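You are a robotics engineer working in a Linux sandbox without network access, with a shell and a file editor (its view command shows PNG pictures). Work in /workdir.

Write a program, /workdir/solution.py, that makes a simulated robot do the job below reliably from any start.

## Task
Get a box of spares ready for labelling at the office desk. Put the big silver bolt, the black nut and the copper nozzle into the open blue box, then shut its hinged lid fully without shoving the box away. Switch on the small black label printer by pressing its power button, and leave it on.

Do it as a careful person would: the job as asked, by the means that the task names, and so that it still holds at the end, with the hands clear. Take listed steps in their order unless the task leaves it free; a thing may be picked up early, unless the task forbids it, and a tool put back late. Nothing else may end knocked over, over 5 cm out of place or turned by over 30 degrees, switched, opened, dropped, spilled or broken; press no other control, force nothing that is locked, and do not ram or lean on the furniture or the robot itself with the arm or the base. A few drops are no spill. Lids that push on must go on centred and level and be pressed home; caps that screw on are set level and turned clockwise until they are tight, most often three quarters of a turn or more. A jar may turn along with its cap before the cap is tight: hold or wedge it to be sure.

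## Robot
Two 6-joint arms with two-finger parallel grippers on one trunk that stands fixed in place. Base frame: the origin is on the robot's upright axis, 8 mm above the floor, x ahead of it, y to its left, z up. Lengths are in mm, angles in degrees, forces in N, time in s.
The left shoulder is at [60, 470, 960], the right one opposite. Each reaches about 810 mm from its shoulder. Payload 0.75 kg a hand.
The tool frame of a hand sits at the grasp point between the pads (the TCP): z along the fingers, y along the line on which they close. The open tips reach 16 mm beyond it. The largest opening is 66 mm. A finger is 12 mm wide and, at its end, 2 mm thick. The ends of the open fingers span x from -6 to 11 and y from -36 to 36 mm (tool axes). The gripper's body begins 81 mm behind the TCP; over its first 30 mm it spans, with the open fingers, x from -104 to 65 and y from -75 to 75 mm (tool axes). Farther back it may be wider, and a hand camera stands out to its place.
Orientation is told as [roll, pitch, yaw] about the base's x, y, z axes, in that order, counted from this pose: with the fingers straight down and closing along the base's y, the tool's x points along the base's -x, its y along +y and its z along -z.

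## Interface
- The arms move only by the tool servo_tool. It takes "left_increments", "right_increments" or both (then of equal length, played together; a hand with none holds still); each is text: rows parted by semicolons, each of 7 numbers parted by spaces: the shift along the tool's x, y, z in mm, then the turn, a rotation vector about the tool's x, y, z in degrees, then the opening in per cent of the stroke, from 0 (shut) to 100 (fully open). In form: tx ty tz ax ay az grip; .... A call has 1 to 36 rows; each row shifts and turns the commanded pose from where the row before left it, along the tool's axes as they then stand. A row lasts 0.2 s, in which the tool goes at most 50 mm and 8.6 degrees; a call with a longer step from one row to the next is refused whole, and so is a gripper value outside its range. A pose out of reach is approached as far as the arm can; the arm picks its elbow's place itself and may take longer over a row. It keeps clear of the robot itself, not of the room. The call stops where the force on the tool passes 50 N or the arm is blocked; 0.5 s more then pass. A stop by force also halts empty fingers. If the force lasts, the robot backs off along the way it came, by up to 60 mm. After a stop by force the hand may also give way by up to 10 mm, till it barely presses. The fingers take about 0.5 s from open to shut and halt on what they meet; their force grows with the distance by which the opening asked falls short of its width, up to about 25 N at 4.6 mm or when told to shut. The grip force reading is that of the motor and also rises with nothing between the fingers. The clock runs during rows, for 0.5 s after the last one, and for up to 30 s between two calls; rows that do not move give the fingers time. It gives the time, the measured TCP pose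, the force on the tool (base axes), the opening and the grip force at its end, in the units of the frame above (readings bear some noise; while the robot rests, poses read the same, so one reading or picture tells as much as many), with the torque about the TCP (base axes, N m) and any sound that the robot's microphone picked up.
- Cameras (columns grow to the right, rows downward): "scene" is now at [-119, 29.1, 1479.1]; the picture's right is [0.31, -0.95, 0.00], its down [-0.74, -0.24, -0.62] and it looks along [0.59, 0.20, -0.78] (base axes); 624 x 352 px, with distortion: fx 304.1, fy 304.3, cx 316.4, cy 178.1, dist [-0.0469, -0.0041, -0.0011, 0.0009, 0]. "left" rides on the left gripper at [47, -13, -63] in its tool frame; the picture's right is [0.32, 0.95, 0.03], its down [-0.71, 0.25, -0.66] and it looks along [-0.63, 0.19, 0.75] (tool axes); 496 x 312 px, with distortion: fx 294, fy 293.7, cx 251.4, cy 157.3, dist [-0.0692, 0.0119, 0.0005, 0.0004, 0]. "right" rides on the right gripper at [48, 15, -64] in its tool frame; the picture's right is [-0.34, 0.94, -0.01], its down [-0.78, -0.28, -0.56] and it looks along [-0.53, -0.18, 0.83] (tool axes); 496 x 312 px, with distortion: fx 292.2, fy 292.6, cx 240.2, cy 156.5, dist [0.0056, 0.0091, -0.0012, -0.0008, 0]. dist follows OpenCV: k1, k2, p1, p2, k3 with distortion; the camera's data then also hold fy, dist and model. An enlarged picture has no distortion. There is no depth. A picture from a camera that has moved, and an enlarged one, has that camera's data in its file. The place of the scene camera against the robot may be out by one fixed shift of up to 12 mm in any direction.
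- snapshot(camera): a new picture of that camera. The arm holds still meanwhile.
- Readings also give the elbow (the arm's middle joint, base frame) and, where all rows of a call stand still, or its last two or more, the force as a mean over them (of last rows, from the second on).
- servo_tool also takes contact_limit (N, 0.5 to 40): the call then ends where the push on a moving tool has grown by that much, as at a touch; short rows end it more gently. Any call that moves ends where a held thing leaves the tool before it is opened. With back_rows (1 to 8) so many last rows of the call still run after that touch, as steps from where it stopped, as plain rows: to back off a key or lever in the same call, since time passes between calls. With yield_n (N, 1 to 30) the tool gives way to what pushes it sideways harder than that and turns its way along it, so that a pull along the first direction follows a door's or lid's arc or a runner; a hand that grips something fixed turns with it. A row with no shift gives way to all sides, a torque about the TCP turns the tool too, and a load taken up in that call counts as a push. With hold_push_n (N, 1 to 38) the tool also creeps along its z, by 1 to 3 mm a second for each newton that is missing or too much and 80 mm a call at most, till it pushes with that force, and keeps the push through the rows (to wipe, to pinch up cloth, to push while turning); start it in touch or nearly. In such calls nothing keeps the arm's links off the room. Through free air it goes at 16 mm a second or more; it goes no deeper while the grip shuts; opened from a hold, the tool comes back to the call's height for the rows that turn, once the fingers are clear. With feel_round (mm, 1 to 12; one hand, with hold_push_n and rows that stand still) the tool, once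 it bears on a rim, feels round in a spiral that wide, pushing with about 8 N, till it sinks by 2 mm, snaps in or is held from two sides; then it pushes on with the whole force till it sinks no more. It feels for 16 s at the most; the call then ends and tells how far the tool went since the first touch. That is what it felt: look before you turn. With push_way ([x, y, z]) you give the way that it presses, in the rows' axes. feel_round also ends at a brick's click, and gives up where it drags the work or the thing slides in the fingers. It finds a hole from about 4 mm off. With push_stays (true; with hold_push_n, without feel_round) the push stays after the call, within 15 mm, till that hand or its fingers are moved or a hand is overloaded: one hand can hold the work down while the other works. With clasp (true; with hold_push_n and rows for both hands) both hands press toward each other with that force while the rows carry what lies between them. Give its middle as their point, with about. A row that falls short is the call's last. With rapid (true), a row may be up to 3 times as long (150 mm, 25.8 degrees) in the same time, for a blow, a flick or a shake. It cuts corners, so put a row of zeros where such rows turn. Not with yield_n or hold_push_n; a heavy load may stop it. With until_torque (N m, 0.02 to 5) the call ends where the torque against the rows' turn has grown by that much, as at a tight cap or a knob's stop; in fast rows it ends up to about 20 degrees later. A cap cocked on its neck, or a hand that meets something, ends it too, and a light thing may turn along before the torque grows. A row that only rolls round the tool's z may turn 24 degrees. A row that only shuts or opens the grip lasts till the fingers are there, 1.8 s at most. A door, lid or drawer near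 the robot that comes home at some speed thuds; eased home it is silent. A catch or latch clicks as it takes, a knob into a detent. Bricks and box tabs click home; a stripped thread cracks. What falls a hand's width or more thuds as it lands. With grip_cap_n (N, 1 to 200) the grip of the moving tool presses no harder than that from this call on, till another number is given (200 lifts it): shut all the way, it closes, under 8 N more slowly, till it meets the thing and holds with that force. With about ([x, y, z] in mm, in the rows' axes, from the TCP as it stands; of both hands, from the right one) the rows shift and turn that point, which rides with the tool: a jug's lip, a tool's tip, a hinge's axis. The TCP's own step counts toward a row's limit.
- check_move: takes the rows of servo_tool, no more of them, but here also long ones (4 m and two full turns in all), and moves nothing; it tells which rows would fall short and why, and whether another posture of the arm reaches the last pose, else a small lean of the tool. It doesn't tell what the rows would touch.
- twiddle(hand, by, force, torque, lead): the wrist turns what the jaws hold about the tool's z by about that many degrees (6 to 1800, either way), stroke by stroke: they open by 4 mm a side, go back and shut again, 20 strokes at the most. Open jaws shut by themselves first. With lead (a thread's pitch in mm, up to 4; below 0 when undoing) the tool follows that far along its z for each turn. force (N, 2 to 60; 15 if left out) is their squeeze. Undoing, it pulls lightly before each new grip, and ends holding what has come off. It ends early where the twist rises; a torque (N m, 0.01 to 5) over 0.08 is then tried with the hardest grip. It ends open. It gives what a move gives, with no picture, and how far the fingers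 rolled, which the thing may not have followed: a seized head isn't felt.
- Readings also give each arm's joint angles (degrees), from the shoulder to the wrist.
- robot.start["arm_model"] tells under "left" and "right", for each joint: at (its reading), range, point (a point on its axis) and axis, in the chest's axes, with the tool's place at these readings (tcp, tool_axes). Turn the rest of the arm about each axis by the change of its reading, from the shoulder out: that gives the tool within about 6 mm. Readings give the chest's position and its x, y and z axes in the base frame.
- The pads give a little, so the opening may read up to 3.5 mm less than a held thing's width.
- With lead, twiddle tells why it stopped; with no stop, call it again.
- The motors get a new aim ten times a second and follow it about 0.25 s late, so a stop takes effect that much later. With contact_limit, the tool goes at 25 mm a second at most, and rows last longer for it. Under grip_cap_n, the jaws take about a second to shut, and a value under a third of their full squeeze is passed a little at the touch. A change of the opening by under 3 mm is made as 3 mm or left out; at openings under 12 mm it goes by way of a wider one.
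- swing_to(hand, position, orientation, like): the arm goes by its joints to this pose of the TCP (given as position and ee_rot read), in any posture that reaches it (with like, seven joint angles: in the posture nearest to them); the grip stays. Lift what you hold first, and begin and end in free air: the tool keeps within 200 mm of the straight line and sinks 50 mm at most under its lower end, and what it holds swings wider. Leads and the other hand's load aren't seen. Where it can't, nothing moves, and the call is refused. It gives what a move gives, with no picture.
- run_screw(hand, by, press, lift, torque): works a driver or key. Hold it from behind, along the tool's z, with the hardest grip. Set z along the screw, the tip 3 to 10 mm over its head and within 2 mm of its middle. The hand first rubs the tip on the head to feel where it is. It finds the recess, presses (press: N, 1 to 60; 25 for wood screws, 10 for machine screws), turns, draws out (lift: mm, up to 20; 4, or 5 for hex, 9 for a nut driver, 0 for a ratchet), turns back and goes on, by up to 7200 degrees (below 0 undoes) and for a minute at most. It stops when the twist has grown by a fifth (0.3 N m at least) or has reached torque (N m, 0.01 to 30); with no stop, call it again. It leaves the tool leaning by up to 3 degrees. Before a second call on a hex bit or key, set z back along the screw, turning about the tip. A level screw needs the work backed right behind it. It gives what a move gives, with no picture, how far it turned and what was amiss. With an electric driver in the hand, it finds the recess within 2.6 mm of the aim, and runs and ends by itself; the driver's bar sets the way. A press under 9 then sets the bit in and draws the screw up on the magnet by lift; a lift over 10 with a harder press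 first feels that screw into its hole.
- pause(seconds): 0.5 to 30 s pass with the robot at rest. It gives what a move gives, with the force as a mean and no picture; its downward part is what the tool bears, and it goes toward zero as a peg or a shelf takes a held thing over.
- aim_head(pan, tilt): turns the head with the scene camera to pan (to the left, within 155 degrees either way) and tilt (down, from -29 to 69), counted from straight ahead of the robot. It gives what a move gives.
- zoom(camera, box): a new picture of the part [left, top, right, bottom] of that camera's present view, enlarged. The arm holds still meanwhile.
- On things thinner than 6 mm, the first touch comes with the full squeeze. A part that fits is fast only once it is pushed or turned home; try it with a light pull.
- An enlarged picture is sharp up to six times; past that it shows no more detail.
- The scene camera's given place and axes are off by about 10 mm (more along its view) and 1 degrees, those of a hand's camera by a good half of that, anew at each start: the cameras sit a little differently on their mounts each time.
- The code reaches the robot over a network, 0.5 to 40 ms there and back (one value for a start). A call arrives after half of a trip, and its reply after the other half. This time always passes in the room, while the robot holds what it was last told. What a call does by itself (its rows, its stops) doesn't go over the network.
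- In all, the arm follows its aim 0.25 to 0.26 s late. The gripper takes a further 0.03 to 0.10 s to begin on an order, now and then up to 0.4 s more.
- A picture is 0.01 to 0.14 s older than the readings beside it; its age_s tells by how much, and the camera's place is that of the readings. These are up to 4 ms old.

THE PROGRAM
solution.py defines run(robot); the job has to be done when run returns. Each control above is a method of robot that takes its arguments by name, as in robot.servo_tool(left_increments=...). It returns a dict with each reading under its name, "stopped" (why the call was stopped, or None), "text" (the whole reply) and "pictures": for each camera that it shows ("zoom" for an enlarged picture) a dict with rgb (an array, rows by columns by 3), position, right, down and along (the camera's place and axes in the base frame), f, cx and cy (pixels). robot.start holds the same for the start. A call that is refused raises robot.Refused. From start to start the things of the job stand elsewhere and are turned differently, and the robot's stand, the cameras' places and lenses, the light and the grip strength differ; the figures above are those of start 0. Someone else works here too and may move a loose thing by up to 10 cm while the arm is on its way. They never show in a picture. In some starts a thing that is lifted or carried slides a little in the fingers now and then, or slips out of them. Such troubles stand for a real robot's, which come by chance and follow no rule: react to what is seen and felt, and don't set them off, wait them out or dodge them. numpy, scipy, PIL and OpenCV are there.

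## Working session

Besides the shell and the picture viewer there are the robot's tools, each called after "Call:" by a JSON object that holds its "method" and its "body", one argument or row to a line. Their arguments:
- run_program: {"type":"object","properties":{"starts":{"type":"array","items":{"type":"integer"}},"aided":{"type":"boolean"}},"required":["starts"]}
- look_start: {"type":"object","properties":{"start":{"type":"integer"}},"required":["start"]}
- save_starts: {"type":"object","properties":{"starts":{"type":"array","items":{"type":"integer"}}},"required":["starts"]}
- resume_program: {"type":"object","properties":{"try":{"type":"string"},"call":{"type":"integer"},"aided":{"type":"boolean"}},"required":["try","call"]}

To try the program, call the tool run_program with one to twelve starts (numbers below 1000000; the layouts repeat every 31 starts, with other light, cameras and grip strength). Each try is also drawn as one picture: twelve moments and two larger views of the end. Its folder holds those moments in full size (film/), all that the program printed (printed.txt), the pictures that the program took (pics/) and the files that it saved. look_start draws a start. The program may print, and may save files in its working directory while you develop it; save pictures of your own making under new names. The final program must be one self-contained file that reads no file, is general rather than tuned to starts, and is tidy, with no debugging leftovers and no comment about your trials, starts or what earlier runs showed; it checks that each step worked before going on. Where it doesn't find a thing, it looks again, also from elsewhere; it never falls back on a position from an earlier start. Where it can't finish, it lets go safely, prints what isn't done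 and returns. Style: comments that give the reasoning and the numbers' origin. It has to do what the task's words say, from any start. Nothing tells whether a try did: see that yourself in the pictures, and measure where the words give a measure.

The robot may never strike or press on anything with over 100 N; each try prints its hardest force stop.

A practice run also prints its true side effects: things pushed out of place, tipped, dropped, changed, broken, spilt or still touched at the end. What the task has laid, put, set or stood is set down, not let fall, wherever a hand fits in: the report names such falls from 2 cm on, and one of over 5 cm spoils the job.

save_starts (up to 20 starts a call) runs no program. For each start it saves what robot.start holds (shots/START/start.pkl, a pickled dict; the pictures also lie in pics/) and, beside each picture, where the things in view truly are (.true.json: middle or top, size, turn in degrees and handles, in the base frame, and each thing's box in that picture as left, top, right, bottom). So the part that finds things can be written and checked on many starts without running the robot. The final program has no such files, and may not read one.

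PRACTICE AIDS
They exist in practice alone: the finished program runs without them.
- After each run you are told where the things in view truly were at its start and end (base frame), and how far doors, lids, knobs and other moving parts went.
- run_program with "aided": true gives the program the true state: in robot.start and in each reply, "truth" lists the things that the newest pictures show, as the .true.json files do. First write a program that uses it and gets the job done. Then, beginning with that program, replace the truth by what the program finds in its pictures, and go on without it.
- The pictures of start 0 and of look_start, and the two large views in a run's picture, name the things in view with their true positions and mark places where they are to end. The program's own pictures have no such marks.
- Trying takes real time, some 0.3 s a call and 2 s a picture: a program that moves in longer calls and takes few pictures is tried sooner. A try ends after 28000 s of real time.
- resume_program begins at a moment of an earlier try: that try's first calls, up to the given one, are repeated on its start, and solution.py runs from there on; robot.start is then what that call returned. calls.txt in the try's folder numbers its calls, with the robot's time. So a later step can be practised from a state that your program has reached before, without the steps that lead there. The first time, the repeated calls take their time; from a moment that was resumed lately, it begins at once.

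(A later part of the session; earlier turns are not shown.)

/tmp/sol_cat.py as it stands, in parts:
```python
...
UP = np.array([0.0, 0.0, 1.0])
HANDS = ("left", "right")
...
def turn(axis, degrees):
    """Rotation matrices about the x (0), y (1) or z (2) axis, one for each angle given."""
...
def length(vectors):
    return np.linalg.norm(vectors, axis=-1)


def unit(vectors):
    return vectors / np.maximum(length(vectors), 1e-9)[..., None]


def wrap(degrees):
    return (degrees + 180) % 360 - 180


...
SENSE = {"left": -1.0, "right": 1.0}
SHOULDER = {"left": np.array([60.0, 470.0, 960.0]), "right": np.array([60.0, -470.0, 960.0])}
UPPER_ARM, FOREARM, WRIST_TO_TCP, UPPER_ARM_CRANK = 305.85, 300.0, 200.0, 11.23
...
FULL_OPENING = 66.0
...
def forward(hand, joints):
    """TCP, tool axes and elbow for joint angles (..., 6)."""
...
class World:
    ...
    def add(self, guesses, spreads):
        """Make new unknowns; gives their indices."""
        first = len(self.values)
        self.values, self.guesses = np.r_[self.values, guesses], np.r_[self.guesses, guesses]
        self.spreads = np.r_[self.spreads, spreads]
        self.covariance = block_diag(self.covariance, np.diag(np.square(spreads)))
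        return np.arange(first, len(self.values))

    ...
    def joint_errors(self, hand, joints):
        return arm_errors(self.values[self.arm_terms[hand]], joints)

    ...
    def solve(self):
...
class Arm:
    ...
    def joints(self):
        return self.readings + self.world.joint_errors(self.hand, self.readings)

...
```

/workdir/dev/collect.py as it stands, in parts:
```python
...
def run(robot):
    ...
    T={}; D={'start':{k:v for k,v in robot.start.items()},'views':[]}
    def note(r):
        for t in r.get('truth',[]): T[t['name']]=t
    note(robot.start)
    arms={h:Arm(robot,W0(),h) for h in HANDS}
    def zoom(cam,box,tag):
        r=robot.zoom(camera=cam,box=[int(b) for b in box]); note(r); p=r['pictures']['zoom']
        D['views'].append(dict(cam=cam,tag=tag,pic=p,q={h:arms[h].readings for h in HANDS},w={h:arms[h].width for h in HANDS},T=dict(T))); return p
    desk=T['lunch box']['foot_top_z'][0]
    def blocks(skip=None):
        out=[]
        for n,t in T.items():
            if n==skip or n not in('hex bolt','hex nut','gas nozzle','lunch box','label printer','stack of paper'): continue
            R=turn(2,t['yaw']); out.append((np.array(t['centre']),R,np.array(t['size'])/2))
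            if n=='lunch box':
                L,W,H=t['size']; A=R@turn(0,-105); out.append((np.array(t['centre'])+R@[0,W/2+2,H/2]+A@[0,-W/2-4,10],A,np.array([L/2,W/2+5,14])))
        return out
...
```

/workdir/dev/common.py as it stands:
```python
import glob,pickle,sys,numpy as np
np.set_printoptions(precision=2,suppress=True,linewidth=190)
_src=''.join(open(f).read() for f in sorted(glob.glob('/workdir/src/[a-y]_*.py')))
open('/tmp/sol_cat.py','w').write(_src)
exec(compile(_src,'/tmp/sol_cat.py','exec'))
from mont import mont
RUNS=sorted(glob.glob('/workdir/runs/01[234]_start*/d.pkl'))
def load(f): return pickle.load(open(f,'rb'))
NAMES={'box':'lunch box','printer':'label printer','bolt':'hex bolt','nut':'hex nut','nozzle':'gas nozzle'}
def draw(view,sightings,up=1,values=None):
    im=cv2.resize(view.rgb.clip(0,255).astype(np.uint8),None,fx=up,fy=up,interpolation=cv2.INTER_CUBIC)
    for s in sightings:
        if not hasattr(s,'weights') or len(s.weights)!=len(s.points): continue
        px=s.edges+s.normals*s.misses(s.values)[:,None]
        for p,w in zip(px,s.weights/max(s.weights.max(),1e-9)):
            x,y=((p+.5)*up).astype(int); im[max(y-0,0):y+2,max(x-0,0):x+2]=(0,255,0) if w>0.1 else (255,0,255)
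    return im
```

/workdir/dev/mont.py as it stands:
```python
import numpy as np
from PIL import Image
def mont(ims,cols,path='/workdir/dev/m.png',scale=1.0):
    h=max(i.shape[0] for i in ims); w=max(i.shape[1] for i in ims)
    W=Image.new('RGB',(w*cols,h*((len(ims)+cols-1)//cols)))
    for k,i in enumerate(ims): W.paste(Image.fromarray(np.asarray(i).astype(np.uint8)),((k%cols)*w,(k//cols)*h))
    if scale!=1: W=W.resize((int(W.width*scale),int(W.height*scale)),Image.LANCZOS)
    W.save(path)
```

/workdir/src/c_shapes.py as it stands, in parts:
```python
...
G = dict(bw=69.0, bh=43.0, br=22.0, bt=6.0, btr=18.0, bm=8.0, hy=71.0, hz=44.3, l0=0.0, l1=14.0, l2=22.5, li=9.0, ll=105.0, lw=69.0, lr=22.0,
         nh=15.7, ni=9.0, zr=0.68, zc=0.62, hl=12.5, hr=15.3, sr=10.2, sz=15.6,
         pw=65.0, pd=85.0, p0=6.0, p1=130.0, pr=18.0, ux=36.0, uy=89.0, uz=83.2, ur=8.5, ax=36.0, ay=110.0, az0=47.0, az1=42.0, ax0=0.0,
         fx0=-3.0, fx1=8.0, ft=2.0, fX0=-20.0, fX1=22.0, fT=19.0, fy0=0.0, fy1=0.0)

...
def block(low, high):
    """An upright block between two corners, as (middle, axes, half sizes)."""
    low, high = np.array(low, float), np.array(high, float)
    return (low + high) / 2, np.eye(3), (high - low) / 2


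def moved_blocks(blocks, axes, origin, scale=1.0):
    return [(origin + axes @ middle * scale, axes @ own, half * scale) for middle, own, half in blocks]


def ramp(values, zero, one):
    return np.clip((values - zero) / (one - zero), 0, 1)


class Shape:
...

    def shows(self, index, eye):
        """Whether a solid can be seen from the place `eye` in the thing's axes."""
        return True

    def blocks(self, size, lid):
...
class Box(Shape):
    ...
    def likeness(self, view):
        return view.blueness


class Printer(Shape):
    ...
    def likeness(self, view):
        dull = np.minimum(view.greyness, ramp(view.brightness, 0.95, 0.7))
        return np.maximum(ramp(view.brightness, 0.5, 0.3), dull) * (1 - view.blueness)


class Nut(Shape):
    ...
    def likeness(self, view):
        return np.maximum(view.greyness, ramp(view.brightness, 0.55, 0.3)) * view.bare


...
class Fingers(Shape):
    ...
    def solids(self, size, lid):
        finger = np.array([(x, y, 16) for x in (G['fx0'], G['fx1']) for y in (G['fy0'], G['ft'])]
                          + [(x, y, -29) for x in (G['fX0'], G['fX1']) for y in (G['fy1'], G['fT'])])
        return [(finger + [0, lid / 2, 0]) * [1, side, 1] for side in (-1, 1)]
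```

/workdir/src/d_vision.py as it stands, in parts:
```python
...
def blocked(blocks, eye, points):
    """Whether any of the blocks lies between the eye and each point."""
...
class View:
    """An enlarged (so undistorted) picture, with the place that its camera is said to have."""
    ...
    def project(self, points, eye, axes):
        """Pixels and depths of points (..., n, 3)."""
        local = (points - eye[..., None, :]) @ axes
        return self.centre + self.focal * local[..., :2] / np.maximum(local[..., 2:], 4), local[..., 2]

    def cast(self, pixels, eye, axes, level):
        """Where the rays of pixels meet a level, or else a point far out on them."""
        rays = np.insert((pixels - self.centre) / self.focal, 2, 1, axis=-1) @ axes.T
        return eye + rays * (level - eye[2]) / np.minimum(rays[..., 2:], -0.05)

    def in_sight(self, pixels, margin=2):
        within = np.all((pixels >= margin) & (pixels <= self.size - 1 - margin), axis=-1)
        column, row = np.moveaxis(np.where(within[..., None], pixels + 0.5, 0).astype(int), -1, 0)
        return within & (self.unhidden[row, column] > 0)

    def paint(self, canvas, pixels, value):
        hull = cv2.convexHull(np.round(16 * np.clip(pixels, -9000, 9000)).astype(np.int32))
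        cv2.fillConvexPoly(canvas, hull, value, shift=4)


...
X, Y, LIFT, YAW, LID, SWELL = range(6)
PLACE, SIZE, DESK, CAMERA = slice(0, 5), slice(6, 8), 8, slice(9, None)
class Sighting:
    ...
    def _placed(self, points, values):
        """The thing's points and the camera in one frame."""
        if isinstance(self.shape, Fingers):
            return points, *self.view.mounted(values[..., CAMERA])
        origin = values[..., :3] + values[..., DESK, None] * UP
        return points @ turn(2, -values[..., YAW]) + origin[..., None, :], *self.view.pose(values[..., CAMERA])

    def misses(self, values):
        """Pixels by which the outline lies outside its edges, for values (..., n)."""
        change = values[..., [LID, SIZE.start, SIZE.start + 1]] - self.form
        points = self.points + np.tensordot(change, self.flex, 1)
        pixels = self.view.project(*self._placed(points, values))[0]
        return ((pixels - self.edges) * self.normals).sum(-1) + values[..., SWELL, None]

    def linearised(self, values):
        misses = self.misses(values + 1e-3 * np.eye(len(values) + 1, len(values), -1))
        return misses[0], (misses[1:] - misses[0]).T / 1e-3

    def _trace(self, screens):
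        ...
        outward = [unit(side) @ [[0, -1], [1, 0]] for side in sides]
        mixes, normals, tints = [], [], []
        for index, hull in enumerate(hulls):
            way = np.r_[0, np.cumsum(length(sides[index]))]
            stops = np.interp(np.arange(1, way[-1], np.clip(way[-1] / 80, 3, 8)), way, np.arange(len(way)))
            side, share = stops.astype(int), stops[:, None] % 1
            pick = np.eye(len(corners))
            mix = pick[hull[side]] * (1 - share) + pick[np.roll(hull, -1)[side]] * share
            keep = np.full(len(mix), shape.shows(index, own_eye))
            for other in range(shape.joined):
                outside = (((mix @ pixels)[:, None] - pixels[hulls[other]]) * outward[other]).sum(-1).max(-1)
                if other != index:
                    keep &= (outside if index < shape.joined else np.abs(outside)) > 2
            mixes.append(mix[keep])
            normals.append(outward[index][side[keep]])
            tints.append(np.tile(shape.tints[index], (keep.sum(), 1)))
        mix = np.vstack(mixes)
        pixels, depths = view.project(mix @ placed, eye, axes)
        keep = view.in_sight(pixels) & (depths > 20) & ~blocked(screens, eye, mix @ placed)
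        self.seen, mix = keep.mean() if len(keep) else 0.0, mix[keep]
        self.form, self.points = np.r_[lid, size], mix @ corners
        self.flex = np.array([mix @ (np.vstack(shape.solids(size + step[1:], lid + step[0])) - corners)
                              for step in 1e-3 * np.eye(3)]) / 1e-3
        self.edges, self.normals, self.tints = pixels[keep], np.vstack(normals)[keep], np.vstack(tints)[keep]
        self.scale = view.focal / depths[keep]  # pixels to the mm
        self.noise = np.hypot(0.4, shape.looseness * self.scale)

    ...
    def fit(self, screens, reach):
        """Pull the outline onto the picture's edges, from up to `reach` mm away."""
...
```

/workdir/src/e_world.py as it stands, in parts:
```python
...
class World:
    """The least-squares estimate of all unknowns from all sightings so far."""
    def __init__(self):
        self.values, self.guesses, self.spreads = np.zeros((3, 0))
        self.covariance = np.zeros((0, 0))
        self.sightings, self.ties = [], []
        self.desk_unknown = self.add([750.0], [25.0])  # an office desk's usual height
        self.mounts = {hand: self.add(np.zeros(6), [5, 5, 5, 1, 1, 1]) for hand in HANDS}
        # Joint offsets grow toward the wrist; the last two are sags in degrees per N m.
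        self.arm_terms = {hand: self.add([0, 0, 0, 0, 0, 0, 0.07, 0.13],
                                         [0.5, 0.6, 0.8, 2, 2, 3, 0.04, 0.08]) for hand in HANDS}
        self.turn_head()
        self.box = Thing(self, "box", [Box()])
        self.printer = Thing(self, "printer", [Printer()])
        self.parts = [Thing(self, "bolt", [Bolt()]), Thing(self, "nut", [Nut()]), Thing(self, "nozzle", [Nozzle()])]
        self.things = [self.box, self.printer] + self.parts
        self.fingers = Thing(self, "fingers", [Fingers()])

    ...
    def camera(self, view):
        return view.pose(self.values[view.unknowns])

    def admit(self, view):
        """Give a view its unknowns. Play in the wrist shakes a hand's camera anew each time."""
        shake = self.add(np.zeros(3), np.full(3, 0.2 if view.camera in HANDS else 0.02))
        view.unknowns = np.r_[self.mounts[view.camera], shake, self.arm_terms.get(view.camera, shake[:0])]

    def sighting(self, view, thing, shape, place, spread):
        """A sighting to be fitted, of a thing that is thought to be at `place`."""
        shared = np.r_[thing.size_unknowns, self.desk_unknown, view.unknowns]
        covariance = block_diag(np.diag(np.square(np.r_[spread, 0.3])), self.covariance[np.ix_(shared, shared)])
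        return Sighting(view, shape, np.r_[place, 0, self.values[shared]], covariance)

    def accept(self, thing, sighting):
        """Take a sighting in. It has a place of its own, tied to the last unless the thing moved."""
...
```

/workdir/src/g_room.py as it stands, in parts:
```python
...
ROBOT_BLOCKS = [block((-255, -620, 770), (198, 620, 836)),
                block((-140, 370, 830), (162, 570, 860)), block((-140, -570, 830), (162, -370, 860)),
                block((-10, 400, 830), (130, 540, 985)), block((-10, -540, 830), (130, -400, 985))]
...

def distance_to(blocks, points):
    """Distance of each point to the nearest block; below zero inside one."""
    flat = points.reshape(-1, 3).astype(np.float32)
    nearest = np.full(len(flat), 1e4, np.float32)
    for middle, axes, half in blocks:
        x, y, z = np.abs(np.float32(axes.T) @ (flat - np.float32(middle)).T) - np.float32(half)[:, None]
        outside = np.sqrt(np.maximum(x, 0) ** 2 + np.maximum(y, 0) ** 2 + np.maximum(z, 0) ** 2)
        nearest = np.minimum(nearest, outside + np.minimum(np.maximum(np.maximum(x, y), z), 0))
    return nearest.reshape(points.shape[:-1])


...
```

```bash
cd /workdir/src && python - <<'E'
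s=open('c_shapes.py').read()
s=s.replace("fx0=-3.0, fx1=8.0, ft=2.0, fX0=-20.0, fX1=22.0, fT=19.0, fy0=0.0, fy1=0.0)","fx0=-1.1, fx1=9.0, ft=-1.0, fX0=-16.4, fX1=18.3, fT=19.1, fy0=-1.25, fy1=2.8)")
s=s.replace("(x, y, -29) for x","(x, y, -30) for x")
s=s.replace('''    def shows(self, index, eye):
        """Whether a solid can be seen from the place `eye` in the thing's axes."""
        return True
''','''    def shows(self, index, points, eye):
        """Which points of a solid's outline can be seen from the place `eye` in the thing's axes."""
        return np.full(len(points), True)
''')
s=s.replace('''    def shows(self, index, eye):
        return index == 0 or eye[1] < -85 - 0.15 * length(eye)
''','''    def shows(self, index, points, eye):
        return np.full(len(points), index == 0 or eye[1] < -85 - 0.15 * length(eye))
''')
s=s.rstrip('\n')+'''

    def shows(self, index, points, eye):
        return points[:, 2] > -29


'''
s=s.replace(" * view.bare"," * ramp(view.brightness, 1.45, 1.25) * (1 - view.blueness)")
open('c_shapes.py','w').write(s)
s=open('d_vision.py').read()
s=s.replace("keep = np.full(len(mix), shape.shows(index, own_eye))","keep = shape.shows(index, mix @ corners, own_eye)")
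s=s.rstrip('\n')+'''


class Silhouettes:
    """Compares a shape's silhouette with the places of its colour, in a shrunk picture."""

    def __init__(self, view, eye, axes, shape, level, screens, about):
        self.view, self.eye, self.axes, self.shape, self.level = view, eye, axes, shape, level
        self.shrink = min(32 * max((about - eye) @ axes[:, 2], 50) / (shape.span * view.focal), 1)
        like = cv2.resize(np.float32(shape.likeness(view)), None, fx=self.shrink, fy=self.shrink,
                          interpolation=cv2.INTER_AREA)
        # A border of unknown pixels lets a thing lie partly outside the picture.
        like = np.pad(like, self.BORDER)
        pixels = (np.indices(like.shape).T.swapaxes(0, 1)[..., ::-1] - self.BORDER + 0.5) / self.shrink - 0.5
        self.spots = view.cast(pixels, eye, axes, level + shape.height)
        known = view.in_sight(pixels) & ~blocked(screens, eye, self.spots)
        self.evidence = np.float32(np.dstack([like * known, known]))

    BORDER, HALF = 60, 36

    def _template(self, outlines):
        """Colour inside the outlines counts for the thing; its lack, or colour around, against."""
        inside = np.zeros((2 * self.HALF + 1,) * 2, np.float32)
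        for outline in outlines:
            self.view.paint(inside, outline * self.shrink + self.HALF, 1)
        around = cv2.dilate(inside, np.ones((9, 9))) - inside
        inside /= max(inside.sum(), 1)
        return np.dstack([1.5 * inside - around / max(around.sum(), 1), -0.5 * inside])

    def _scores(self, outlines, cell, reach):
        row, column = np.clip(cell, self.HALF + reach, np.array(self.evidence.shape[:2]) - self.HALF - reach - 1)
        half = self.HALF + reach
        scores = cv2.matchTemplate(self.evidence[row - half:row + half + 1, column - half:column + half + 1],
                                   self._template(outlines), cv2.TM_CCORR)
        return scores.max(), np.array([row, column]) - reach + np.unravel_index(scores.argmax(), scores.shape)

    def score(self, sighting):
        """1 for a fitted silhouette that is all in sight and alone of its colour, 0 for none."""
        outlines = sighting.outlines()
        cell = np.round((np.vstack(outlines).mean(0) + 0.5) * self.shrink - 0.5)
        middle = (cell + 0.5) / self.shrink - 0.5
        return self._scores([outline - middle for outline in outlines], cell[::-1].astype(int) + self.BORDER, 0)[0]

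    def search(self, solids, yaws, allowed, count):
        """The best few (x, y, yaw) among the spots for which `allowed` holds."""
        like = self.evidence[..., 0]
        blobs = cv2.GaussianBlur(like, (0, 0), 7) - 0.9 * cv2.GaussianBlur(like, (0, 0), 18)
        blobs[~allowed(self.spots)] = 0
        cells = np.argwhere((blobs > 0.06) & (blobs == cv2.dilate(blobs, np.ones((15, 15)))))
        found = []
        for cell in sorted(cells, key=lambda cell: -blobs[tuple(cell)])[:8]:
            for _ in range(2):  # again from the better spot, since the perspective changes
                spot, tries = self.spots[tuple(cell)], []
                for yaw in yaws:
                    middle, *outlines = (self.view.project(spot + points, self.eye, self.axes)[0] for points in
                                         [np.zeros((1, 3))] + [solid @ turn(2, -yaw) - self.shape.height * UP for solid in solids])
                    tries.append((*self._scores([outline - middle for outline in outlines], cell, 13), yaw))
                tries.sort(key=lambda entry: -entry[0])
                cell = tries[0][1]
            found += [(score, *self.spots[tuple(cell)][:2], yaw) for score, cell, yaw in tries]
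        chosen = []
        for score, x, y, yaw in sorted(found, reverse=True):
            if score > max(found)[0] - 0.3 and score > 0.05 and all(
                    np.hypot(x - a, y - b) > 0.5 * self.shape.span or abs(wrap(yaw - c)) > 50 for a, b, c in chosen):
                chosen.append((x, y, yaw))
        return chosen[:count]


'''
s=s.replace('''    def misses(self, values):''','''    def outlines(self):
        return [self.view.project(*self._placed(solid, self.values))[0]
                for solid in self.shape.solids(self.values[SIZE], self.values[LID])[:self.shape.joined]]

    def misses(self, values):''')
open('d_vision.py','w').write(s)
s=open('e_world.py').read()
s=s.replace('''    def sighting(self, view, thing''','''    def see_fingers(self, view, opening):
        """The fingers' outline tells how the camera sits on its hand; what they hide is unknown."""
        place = [0, 0, 0, 0, opening]
        sighting = self.sighting(view, self.fingers, self.fingers.shape, place, np.full(5, 0.3))
        if opening > FULL_OPENING - 3 and self.finger_sightings[view.camera] < 3:
            if sighting.fit([], 2 if self.finger_sightings[view.camera] else 12).match > 0.7:
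                self.accept(self.fingers, sighting)
                self.finger_sightings[view.camera] += 1
        for outline in self.sighting(view, self.fingers, self.fingers.shape, place, np.ones(5)).outlines():
            view.paint(view.unhidden, outline, 0)
        view.unhidden = cv2.erode(view.unhidden, np.ones((11, 11)))
        return sighting

    def blocks(self, but=()):
        return [one for thing in self.things if thing.found and thing not in but for one in thing.blocks()]

    def candidates(self, view, thing, shape, about, allowed, lid=0.0, lift=0.0):
        eye, axes = self.camera(view)
        screens = view.screens + self.blocks(but=[thing])
        silhouettes = Silhouettes(view, eye, axes, shape, self.desk + lift, screens, about)
        solids = shape.solids(thing.size, lid)[:shape.joined]
        starts = silhouettes.search(solids, range(0, shape.period, 15), allowed, 4)
        out = []
        for x, y, yaw in starts:
            sighting = self.sighting(view, thing, shape, [x, y, lift, yaw, lid], [100, 100, 0.5, 30, 5])
            sighting.fit(screens, 0.06 * shape.span + 1.5)
            sighting.score = silhouettes.score(sighting)
            out.append(sighting)
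        return out

    def sighting(self, view, thing''')
s=s.replace('''        self.sightings, self.ties = [], []
''','''        self.sightings, self.ties = [], []
        self.finger_sightings = dict.fromkeys(HANDS, 0)
''')
open('e_world.py','w').write(s)
s=open('c_shapes.py').read()
s=s.replace("""                          + [(x, y, -30) for x in (G['fX0'], G['fX1']) for y in (G['fy1'], G['fT'])])
""","""                          + [(x, y, -30) for x in (G['fX0'], G['fX1']) for y in (G['fy1'], G['fT'])])
        finger[4:] += (finger[4:] - finger[:4]) * 0.4
""").replace("points[:, 2] > -29","points[:, 2] > -25")
open('c_shapes.py','w').write(s)
s=open('g_room.py').read()
s=s.replace('''def distance_to(blocks''','''def arm_blocks(hand, joints):
    """Blocks round the upper arm, the forearm, the gripper's body and the fingers."""
    tcp, axes, elbow = forward(hand, joints)
    wrist = tcp - axes[:, 2] * WRIST_TO_TCP
    across = turn(2, SENSE[hand] * joints[0])[:, 1]
    links = [((a + b) / 2, np.c_[unit(b - a), across, np.cross(unit(b - a), across)],
              np.array([length(b - a) / 2 + 35, 40, 40])) for a, b in ((SHOULDER[hand], elbow), (elbow, wrist))]
    gripper = [block((-35, -35, -235), (35, 35, -95)), block((-112, -38, -145), (0, 38, -87)),
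               block((-30, -80, -103), (30, 80, -60)), block((0, -32, -92), (74, 32, -54)),
               block((-18, -52, -60), (18, 52, 16))]
    return links + moved_blocks(gripper, axes, tcp)


def distance_to(blocks''')
open('g_room.py','w').write(s)
E
cd ../dev && cat > t_scene.py <<'E'
from common import *
import time
ims=[]
def reach(sp): return np.minimum(*[length((sp-SHOULDER[h])[...,:2]) for h in HANDS])<900
for f in RUNS[int(sys.argv[1]):int(sys.argv[2])]:
    D=load(f); w=World()
    for th in w.things:
        vs=[v for v in D['views'] if v['cam']=='scene' and v['tag']==NAMES[th.name]]
        if not vs: continue
        v=vs[0]; t=D['T'][NAMES[th.name]]
        t0=time.time()
        view=View('scene',v['pic']); w.admit(view)
        view.screens=ROBOT_BLOCKS+[b for h in HANDS for b in arm_blocks(h,v['q'][h])]
        about=view.cast(view.size/2,*w.camera(view),w.desk)
        c=w.candidates(view,th,th.shape,about,reach,105. if th.name=='box' else 0.)
        c.sort(key=lambda s:-s.match-s.score)
        print(f[23:26],th.name,'%.1fs'%(time.time()-t0),' | '.join('%.0f,%.0f,%.0f m%.2f s%.2f v%.2f z%.1f'%(*(s.values[:2]-t['centre'][:2]),wrap((s.values[3]-t['yaw'])*360/th.shape.period)*th.shape.period/360,s.match,s.score,s.seen,s.surprise) for s in c[:3]))
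        if c and c[0].match>.5: w.accept(th,c[0])
        ims.append(draw(view,c[:1])[:,112:512])
mont(ims,5,scale=.9)
E
python t_scene.py 0 4
```

```text
124 box 0.2s 8,-12,-0 m0.56 s0.83 v0.96 z0.8
124 printer 0.4s 44,-11,-1 m0.66 s0.65 v1.00 z2.0 | 6,-9,-178 m0.61 s0.66 v1.00 z0.7 | 38,-26,-90 m0.36 s0.42 v1.00 z1.0
124 bolt 0.5s 30,-10,2 m0.93 s0.31 v1.00 z0.7 | -3,-161,-67 m0.18 s0.47 v0.95 z0.7 | 19,-138,63 m0.32 s0.26 v0.77 z0.4
124 nut 0.6s 29,-8,-0 m0.96 s0.81 v1.00 z1.0
124 nozzle 0.4s 35,-7,-0 m0.81 s0.85 v1.00 z1.2
125 box 0.2s 31,-63,2 m0.64 s0.79 v1.00 z3.4
125 printer 0.4s 53,-60,-178 m0.64 s0.74 v1.00 z0.4 | 62,-54,2 m0.58 s0.74 v1.00 z1.2 | 83,-61,76 m0.22 s0.69 v1.00 z0.7
125 bolt 0.7s 13,-227,-55 m0.44 s0.38 v0.87 z1.7 | 15,-227,114 m0.43 s0.31 v0.77 z1.1 | -36,-183,-139 m0.33 s0.32 v0.83 z0.5
125 nut 0.7s 18,-55,1 m0.87 s0.86 v1.00 z1.7
125 nozzle 0.4s 30,-35,0 m0.77 s0.33 v0.84 z3.8
126 box 0.2s 48,-2,-2 m0.67 s0.84 v1.00 z1.4 | 56,35,-92 m0.26 s0.54 v1.00 z1.1 | 77,-36,91 m0.17 s0.53 v1.00 z0.8
126 printer 0.3s 55,-12,-2 m0.66 s0.64 v1.00 z0.4 | 30,-9,-179 m0.60 s0.67 v1.00 z1.2 | 82,-11,-82 m0.37 s0.56 v1.00 z0.6
126 bolt 0.7s -38,135,-166 m0.68 s0.47 v0.53 z1.4 | -39,137,7 m0.67 s0.47 v0.53 z1.1 | -22,-132,11 m0.54 s0.15 v1.00 z1.1
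126 nut 0.7s 39,3,-0 m0.97 s0.82 v1.00 z1.2
126 nozzle 0.4s 
128 box 0.2s -28,-0,1 m0.59 s0.84 v0.93 z1.5
128 printer 0.3s 19,3,131 m0.35 s0.50 v0.50 z0.1 | -57,36,-168 m0.49 s0.28 v0.39 z2.5 | -57,36,12 m0.49 s0.28 v0.22 z2.5
128 bolt 0.4s -22,1,3 m0.95 s0.48 v0.91 z0.8 | -29,-0,-170 m0.72 s0.39 v0.99 z0.3
128 nut 0.5s -22,2,0 m0.98 s0.81 v1.00 z0.8
128 nozzle 0.3s 
```

View /workdir/dev/m.png

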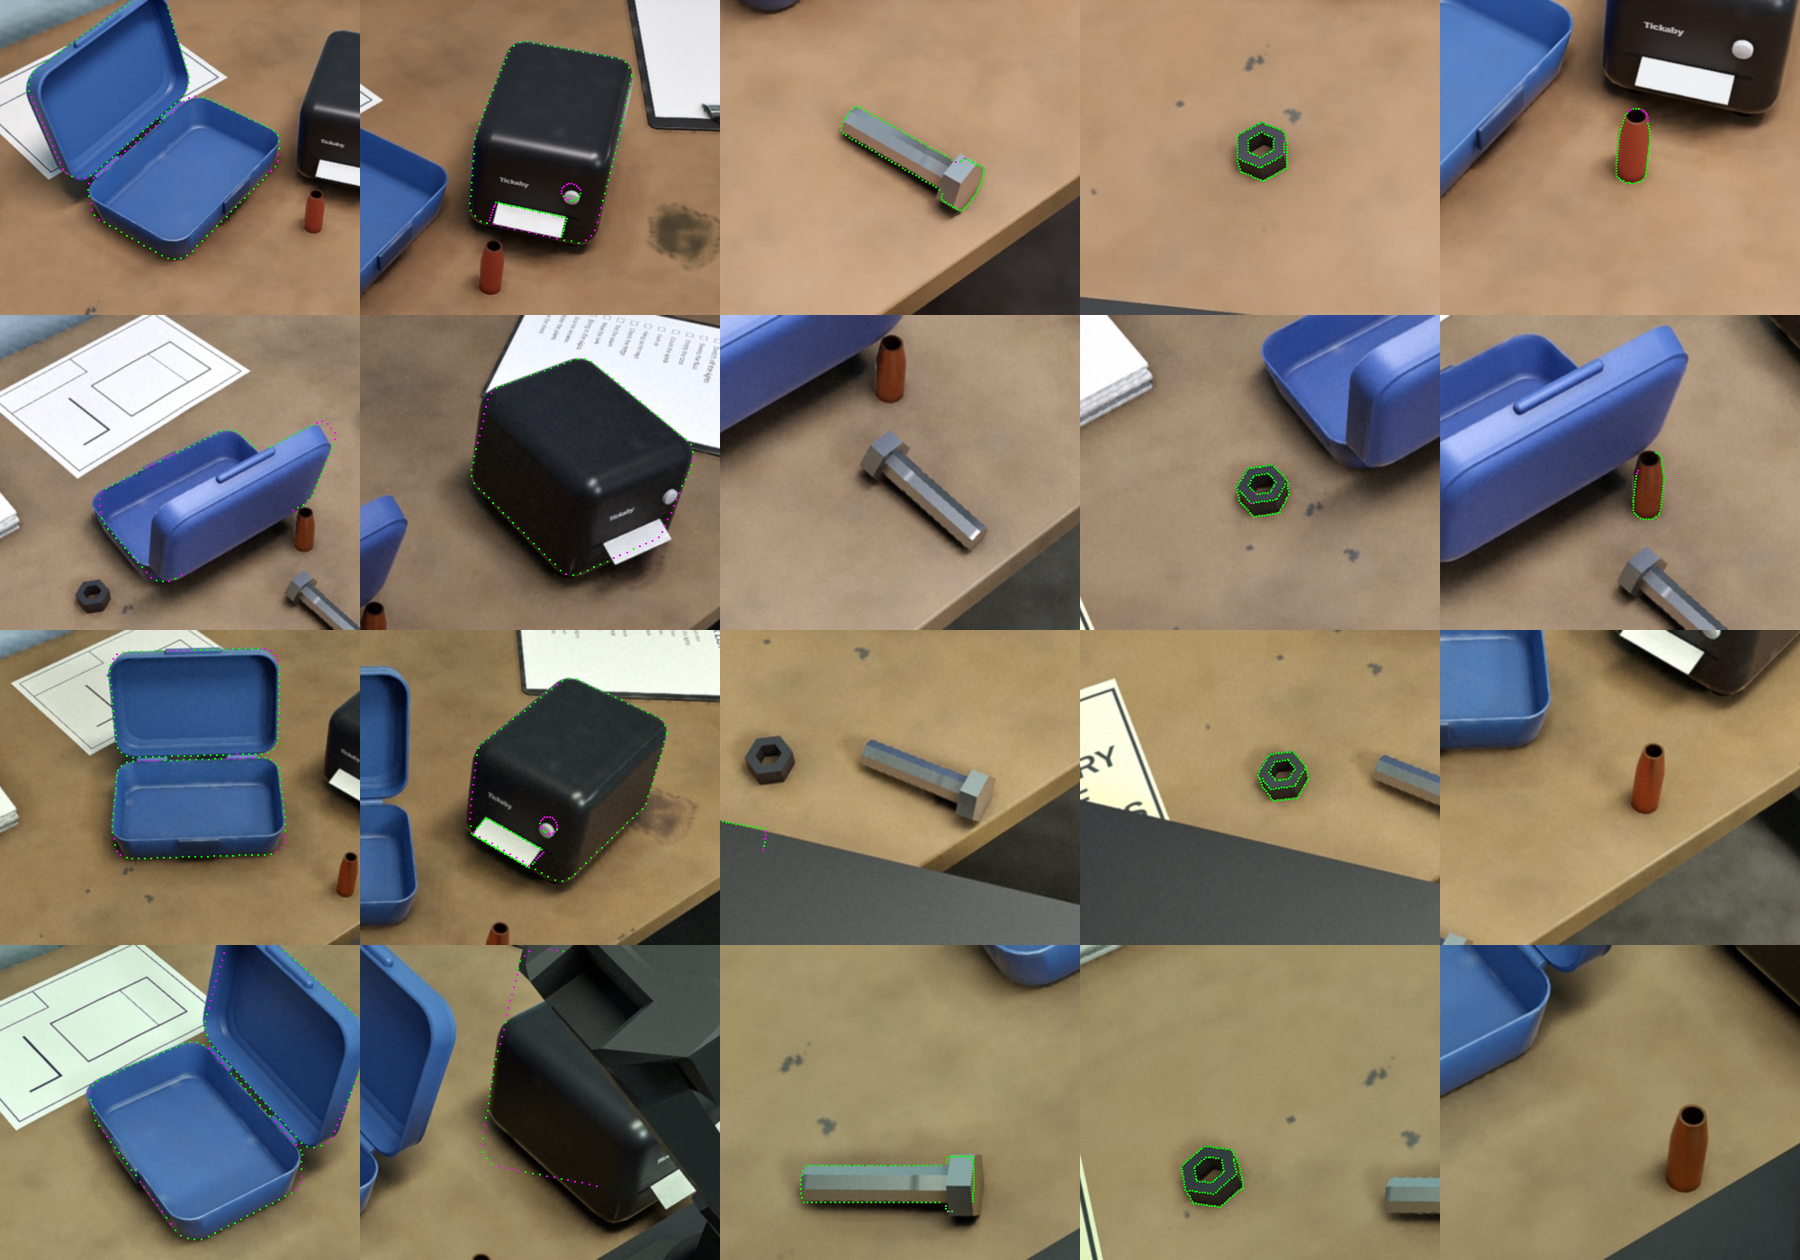

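```bash
cd /workdir/dev && cat > gfit.py <<'E'
import os; os.environ['OMP_NUM_THREADS']=os.environ['OPENBLAS_NUM_THREADS']='1'
from common import *
import time,json
cv2.setNumThreads(1)
if os.path.exists('G.json'): G.update(json.load(open('G.json')))
KEYS=list(G)
def mkview(w,v):
    h=v['cam']
    view=View(h,v['pic'],v['q'].get(h)); w.admit(view)
    view.screens=ROBOT_BLOCKS+[b for o in HANDS if o!=h for b in arm_blocks(o,v['q'][o]+w.joint_errors(o,v['q'][o]))]
    if h in HANDS: w.see_fingers(view,v['w'][h])
    return view
def truth_world(D):
    w=World(); T=D['T']
    i=w.desk_unknown; w.values[i]=w.guesses[i]=T['lunch box']['foot_top_z'][0]; w.spreads[i]=.3
    for th in w.things:
        t=T.get(NAMES[th.name])
        if not t: continue
        th.place_unknowns=th.true=w.add([*t['centre'][:2],0,t['yaw'],105 if th.name=='box' else 0],[.3,.3,.1,.3,.3])
        s=t['size']; sz={'box':(s[0]/210,1),'printer':(1,1),'bolt':(s[0]/93,1),'nut':((s[0]/33+s[1]/28.6)/2,1),'nozzle':(s[0]/22,s[2]/60/(s[0]/22))}[th.name]
        i=th.size_unknowns; w.values[i]=w.guesses[i]=sz; w.spreads[i]={'nozzle':(.013,.015),'nut':(.008,.001),'bolt':(.003,.001)}.get(th.name,(.0015,.001))
    w.solve(); return w
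def calibrated(f,pics=None):
    D=load(f); w=truth_world(D); first=set(); views=[]
    for v in D['views'][2:]+D['views'][1:2]:
        view=mkview(w,v); got=[]; views.append(view); view.tag=v['tag']
        for th in (w.things if v['tag']!='label printer' else [w.printer,w.box]+w.parts):
            if not th.found: continue
            th.place_unknowns=th.true; place=th.place; screens=view.screens+w.blocks(but=[th])
            if v['cam'] not in first or (th is w.box and v['tag']=='calib') or (th is w.printer and v['tag']=='label printer' and v['cam']!='scene'):
                c=w.candidates(view,th,th.shape,th.origin,lambda sp:length(sp-th.origin)<200,place[LID])
                c=[s for s in c if abs(wrap(s.values[YAW]-place[YAW]))<15]
                if not c: break
                s=max(c,key=lambda s:s.match)
                if s.match<.45: break
            else: s=w.sighting(view,th,th.shape,place,[1.5,1.5,.3,2,1]).fit(screens,3)
            if s.seen>.35 and s.match>.45:
                first.add(v['cam']); n=len(w.ties); th.place_unknowns=None; w.accept(th,s); got.append(s); s.name=th.name
                wt=np.zeros(5); wt[YAW]=np.round((th.place[YAW]-place[YAW])/th.shape.period)*th.shape.period
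                w.ties.append((th.true,th.place_unknowns,wt,np.array([.1,.1,.1,.1,.1]))); w.solve(); th.place_unknowns=th.true
        view.got=got
    for s,u in w.sightings: s.values=w.values[u]
    return w,views
def job(f):
    w,views=calibrated(f); n=len(w.values); k=len(KEYS)
    A=np.zeros((k,k)); B=np.zeros((n,k)); b=np.zeros(k); st={}
    for s,u in w.sightings:
        val=w.values[u]; m,J=s.linearised(val); P=s.points; JG=np.zeros((len(m),k))
        pre={'Box':('b','hy','hz','l'),'Printer':('p','u','a'),'Nut':('n',),'Bolt':('hl','hr','s'),'Nozzle':('z',),'Fingers':('f',)}[type(s.shape).__name__]
        for j,key in enumerate(KEYS):
            if not key.startswith(pre): continue
            G[key]+=1e-3; s.points=s.mix@np.vstack(s.shape.solids(s.form[1:],s.form[0])); G[key]-=1e-3
            JG[:,j]=(s.misses(val)-m)/1e-3
        s.points=P
        A+=JG.T*s.weights@JG; B[u]+=J.T*s.weights@JG; b-=JG.T@(s.weights*m)
        st.setdefault(type(s.shape).__name__+s.view.camera[0].replace('r','l'),[]).append((s.match,(s.weights*m*m).sum(),val[SWELL]))
    sh=[w.values[v.unknowns[6:9]] for v in views if v.camera!='scene' and v.got]
    return A-B.T@w.covariance@B,b,st,[w.values[np.r_[w.mounts[h],w.arm_terms[h]]] for h in HANDS if sum(v.camera==h for v in views)>4],sh,w.values[w.mounts['scene']]
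if __name__=='__main__':
    from multiprocessing import Pool
    with Pool(2) as p: R=p.map(job,RUNS)
    A=sum(r[0] for r in R); b=sum(r[1] for r in R)
    sp=np.array([.1 if k in('zr','zc') else .5 if k[0]=='f' else 2. for k in KEYS]); C=np.linalg.inv(A+np.diag(sp**-2)); d=C@b
    for k,x in zip(KEYS,d): G[k]=round(G[k]+x,3)
    print(' '.join('%s=%.1f(%+.1f)'%(k,G[k],x) for k,x in zip(KEYS,d))); json.dump(G,open('G.json','w'))
    print([(k,len(a),np.mean(a,0).round(2).tolist()) for k in sorted(set().union(*[r[2] for r in R])) for a in [sum((r[2].get(k,[]) for r in R),[])]])
    E=np.array(sum((r[3] for r in R),[])); print('arm mean',E.mean(0),'\n std',E.std(0)); print('shake',np.std(sum((r[4] for r in R),[]),0),'scene',np.mean([r[5] for r in R],0),np.std([r[5] for r in R],0))
E
sed -i 's/        self.form, self.points = np.r_\[lid, size\], mix @ corners/        self.form, self.points = np.r_[lid, size], mix @ corners\n        self.mix = mix  # DEV/' ../src/d_vision.py
time python gfit.py; python gfit.py >/dev/null; python gfit.py
```

```text
bw=69.5(+0.5) bh=42.3(-0.7) br=24.6(+2.6) bt=7.6(+1.6) btr=20.4(+2.4) bm=9.3(+1.3) hy=78.2(+7.2) hz=36.0(-8.3) l0=-10.0(-10.0) l1=7.0(-7.0) l2=17.1(-5.4) li=10.2(+1.2) ll=104.4(-0.6) lw=69.0(-0.0) lr=23.7(+1.7) nh=15.2(-0.5) ni=9.0(+0.0) zr=0.7(+0.1) zc=0.6(+0.0) hl=13.1(+0.6) hr=16.0(+0.7) sr=9.4(-0.8) sz=14.2(-1.4) pw=64.3(-0.7) pd=85.3(+0.3) p0=8.1(+2.1) p1=127.7(-2.3) pr=18.0(-0.0) ux=35.4(-0.6) uy=87.5(-1.5) uz=83.0(-0.2) ur=7.8(-0.7) ax=34.2(-1.7) ay=108.2(-1.8) az0=50.4(+3.4) az1=43.4(+1.4) ax0=-0.2(-0.2) fx0=-1.5(-0.4) fx1=8.9(-0.1) ft=0.5(+1.5) fX0=-16.6(-0.2) fX1=18.6(+0.3) fT=19.7(+0.6) fy0=0.3(+1.5) fy1=4.1(+1.3)
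[('Boltl', 37, [0.78, 21.95, -0.16]), ('Bolts', 44, [0.81, 21.26, -0.23]), ('Boxl', 53, [0.64, 52.86, -0.27]), ('Boxs', 40, [0.63, 31.98, 0.02]), ('Fingersl', 51, [0.92, 10.36, -0.22]), ('Nozzlel', 39, [0.75, 14.02, -0.23]), ('Nozzles', 46, [0.81, 12.21, -0.14]), ('Nutl', 29, [0.83, 7.72, 0.03]), ('Nuts', 32, [0.82, 9.15, 0.18]), ('Printerl', 21, [0.6, 39.91, -0.33]), ('Printers', 14, [0.6, 18.91, -0.41])]
arm mean [ 0.49 -0.41 -0.34  0.04 -0.16 -0.15 -0.15 -1.    0.21  0.35 -0.23  0.79  0.05  0.1 ] 
 std [3.23 3.93 7.64 0.29 0.43 0.4  0.84 0.93 0.95 2.09 1.7  1.62 0.05 0.14]
shake [0.25 0.25 0.19] scene [ 1.63 10.17 -1.01  0.3  -0.35 -0.19] [15.69 16.75 14.75  1.11  0.66  0.55]
bw=69.1(-0.1) bh=42.6(+0.0) br=25.2(+0.1) bt=8.4(+0.0) btr=22.0(+0.8) bm=15.1(+2.7) hy=81.6(+1.0) hz=31.7(-1.3) l0=-13.3(-0.9) l1=6.8(-0.2) l2=15.0(-0.7) li=9.6(-0.3) ll=104.3(-0.0) lw=68.2(-0.3) lr=24.7(+0.3) nh=15.3(+0.0) ni=9.0(-0.0) zr=0.8(+0.0) zc=0.6(-0.0) hl=13.9(+0.3) hr=16.3(+0.1) sr=8.9(-0.1) sz=13.5(-0.4) pw=64.1(+0.1) pd=84.8(-0.0) p0=12.6(+0.6) p1=129.3(+0.3) pr=18.8(+0.3) ux=35.4(+0.1) uy=86.9(+0.1) uz=83.5(-0.7) ur=7.0(-0.0) ax=33.2(-0.2) ay=105.7(-0.4) az0=56.1(+0.6) az1=46.9(+0.6) ax0=-0.0(+0.1) fx0=-1.9(-0.1) fx1=8.3(-0.2) ft=1.3(+0.3) fX0=-17.9(-0.4) fX1=17.7(-0.3) fT=21.0(+0.6) fy0=0.3(+0.0) fy1=4.5(+0.2)
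[('Boltl', 38, [0.86, 15.13, -0.14]), ('Bolts', 44, [0.9, 10.66, -0.06]), ('Boxl', 57, [0.71, 18.0, -0.19]), ('Boxs', 41, [0.74, 13.81, 0.01]), ('Fingersl', 51, [0.93, 6.77, -0.01]), ('Nozzlel', 45, [0.8, 9.7, -0.25]), ('Nozzles', 46, [0.88, 7.99, -0.16]), ('Nutl', 34, [0.89, 6.22, 0.07]), ('Nuts', 40, [0.95, 3.1, 0.14]), ('Printerl', 38, [0.82, 11.21, -0.09]), ('Printers', 23, [0.83, 8.73, -0.17])]
arm mean [ 0.26  0.27 -3.29 -0.02 -0.03 -0.02 -0.29 -0.37 -0.01  0.49 -0.17  0.61  0.03  0.06] 
 std [3.46 4.01 7.73 0.26 0.33 0.46 0.83 0.73 0.62 2.12 1.6  1.7  0.04 0.09]
shake [0.16 0.23 0.16] scene [ 0.66  2.53 -1.29  0.02 -0.21 -0.04] [10.16  7.58 12.03  0.6   0.48  0.43]
real	0m26.525s
user	0m44.966s
sys	0m1.280s
```

```bash
cd /workdir/dev && python gfit.py >/dev/null; python gfit.py >/dev/null; python gfit.py; cat > v4.py <<'E'
from gfit import *
ims=[]
for i in (0,1,3):
    w,views=calibrated(RUNS[i])
    for v in views:
        if v.tag=='lunch box': ims.append(draw(v,v.got,2)[:,224:1024])
    v=[v for v in views if v.tag=='calib'][3]; ims.append(draw(v,v.got,2)[:,96:896])
mont(ims[0::2]+ims[1::2],3,scale=.8)
for f in RUNS[:6]:
    T=load(f)['T']; b=T['lunch box']; l=T['lunch box lid']; R=turn(2,b['yaw']); o=np.r_[b['centre'][:2],b['foot_top_z'][0]]; s=b['size'][0]/210
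    print(np.array(b['size'])/s,(l['pivot']-o)@R/s,(l['centre']-o)@R/s,(l['handles'][0]-o)@R/s)
E
python v4.py
```

```text
bw=69.2(-0.0) bh=42.6(+0.1) br=25.3(+0.1) bt=8.7(+0.2) btr=21.1(-0.8) bm=26.0(+5.2) hy=84.0(+0.8) hz=28.7(-0.9) l0=-16.4(-1.0) l1=4.4(-0.9) l2=12.5(-0.8) li=10.2(+0.2) ll=104.0(-0.1) lw=67.9(-0.1) lr=25.1(+0.2) nh=15.2(-0.0) ni=9.0(-0.0) zr=0.8(+0.0) zc=0.6(+0.0) hl=14.2(-0.0) hr=16.4(+0.0) sr=8.9(-0.0) sz=13.0(+0.1) pw=64.1(-0.0) pd=84.8(-0.0) p0=13.1(+0.1) p1=129.7(-0.0) pr=18.8(-0.0) ux=35.2(-0.0) uy=88.8(+0.1) uz=83.7(+0.0) ur=7.1(-0.0) ax=33.1(-0.0) ay=105.5(-0.1) az0=56.5(-0.0) az1=47.1(-0.0) ax0=-0.0(-0.0) fx0=-2.1(-0.0) fx1=8.0(-0.1) ft=1.8(+0.0) fX0=-18.4(-0.0) fX1=17.2(-0.1) fT=22.1(+0.1) fy0=0.4(-0.0) fy1=4.8(-0.0)
[('Boltl', 39, [0.86, 14.57, -0.04]), ('Bolts', 44, [0.89, 12.31, -0.06]), ('Boxl', 56, [0.74, 18.39, -0.07]), ('Boxs', 41, [0.77, 16.6, -0.04]), ('Fingersl', 52, [0.92, 5.74, -0.0]), ('Nozzlel', 44, [0.8, 9.28, -0.25]), ('Nozzles', 47, [0.89, 8.04, -0.17]), ('Nutl', 33, [0.89, 6.08, 0.12]), ('Nuts', 39, [0.96, 3.26, 0.15]), ('Printerl', 37, [0.85, 8.95, -0.05]), ('Printers', 23, [0.86, 6.61, -0.08])]
arm mean [ 0.28  0.41 -3.42 -0.01 -0.07  0.02 -0.3  -0.41  0.06  0.52 -0.19  0.7   0.03  0.05] 
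 std [3.42 4.09 7.63 0.28 0.31 0.44 0.83 0.72 0.65 2.12 1.54 1.77 0.04 0.08]
shake [0.17 0.23 0.15] scene [ 0.03  3.95 -1.65  0.11 -0.17 -0.07] [ 9.1   7.02 11.92  0.54  0.53  0.43]
[210.   138.08  43.15] [-0.86 70.78 44.11] [ -0.45 111.58 109.32] [ -0.54 113.72 181.23]
[210.   137.27  43.02] [-0.42 71.04 44.05] [ -0.45 111.63 109.61] [  0.35 113.78 180.29]
[210.   138.29  43.02] [ 1.45 71.33 44.05] [  1.08 112.15 109.61] [  1.68 114.1  181.32]
[210.   138.13  42.93] [-1.24 70.92 44.8 ] [ -1.02 112.   110.13] [ -1.05 113.87 181.07]
[210.   138.6   43.05] [-0.34 70.79 45.15] [ -0.68 111.86 110.25] [ -0.46 114.19 181.65]
[210.   138.6   43.05] [ 0.36 71.11 45.15] [  0.76 111.63 110.25] [  0.18 113.65 181.65]
```

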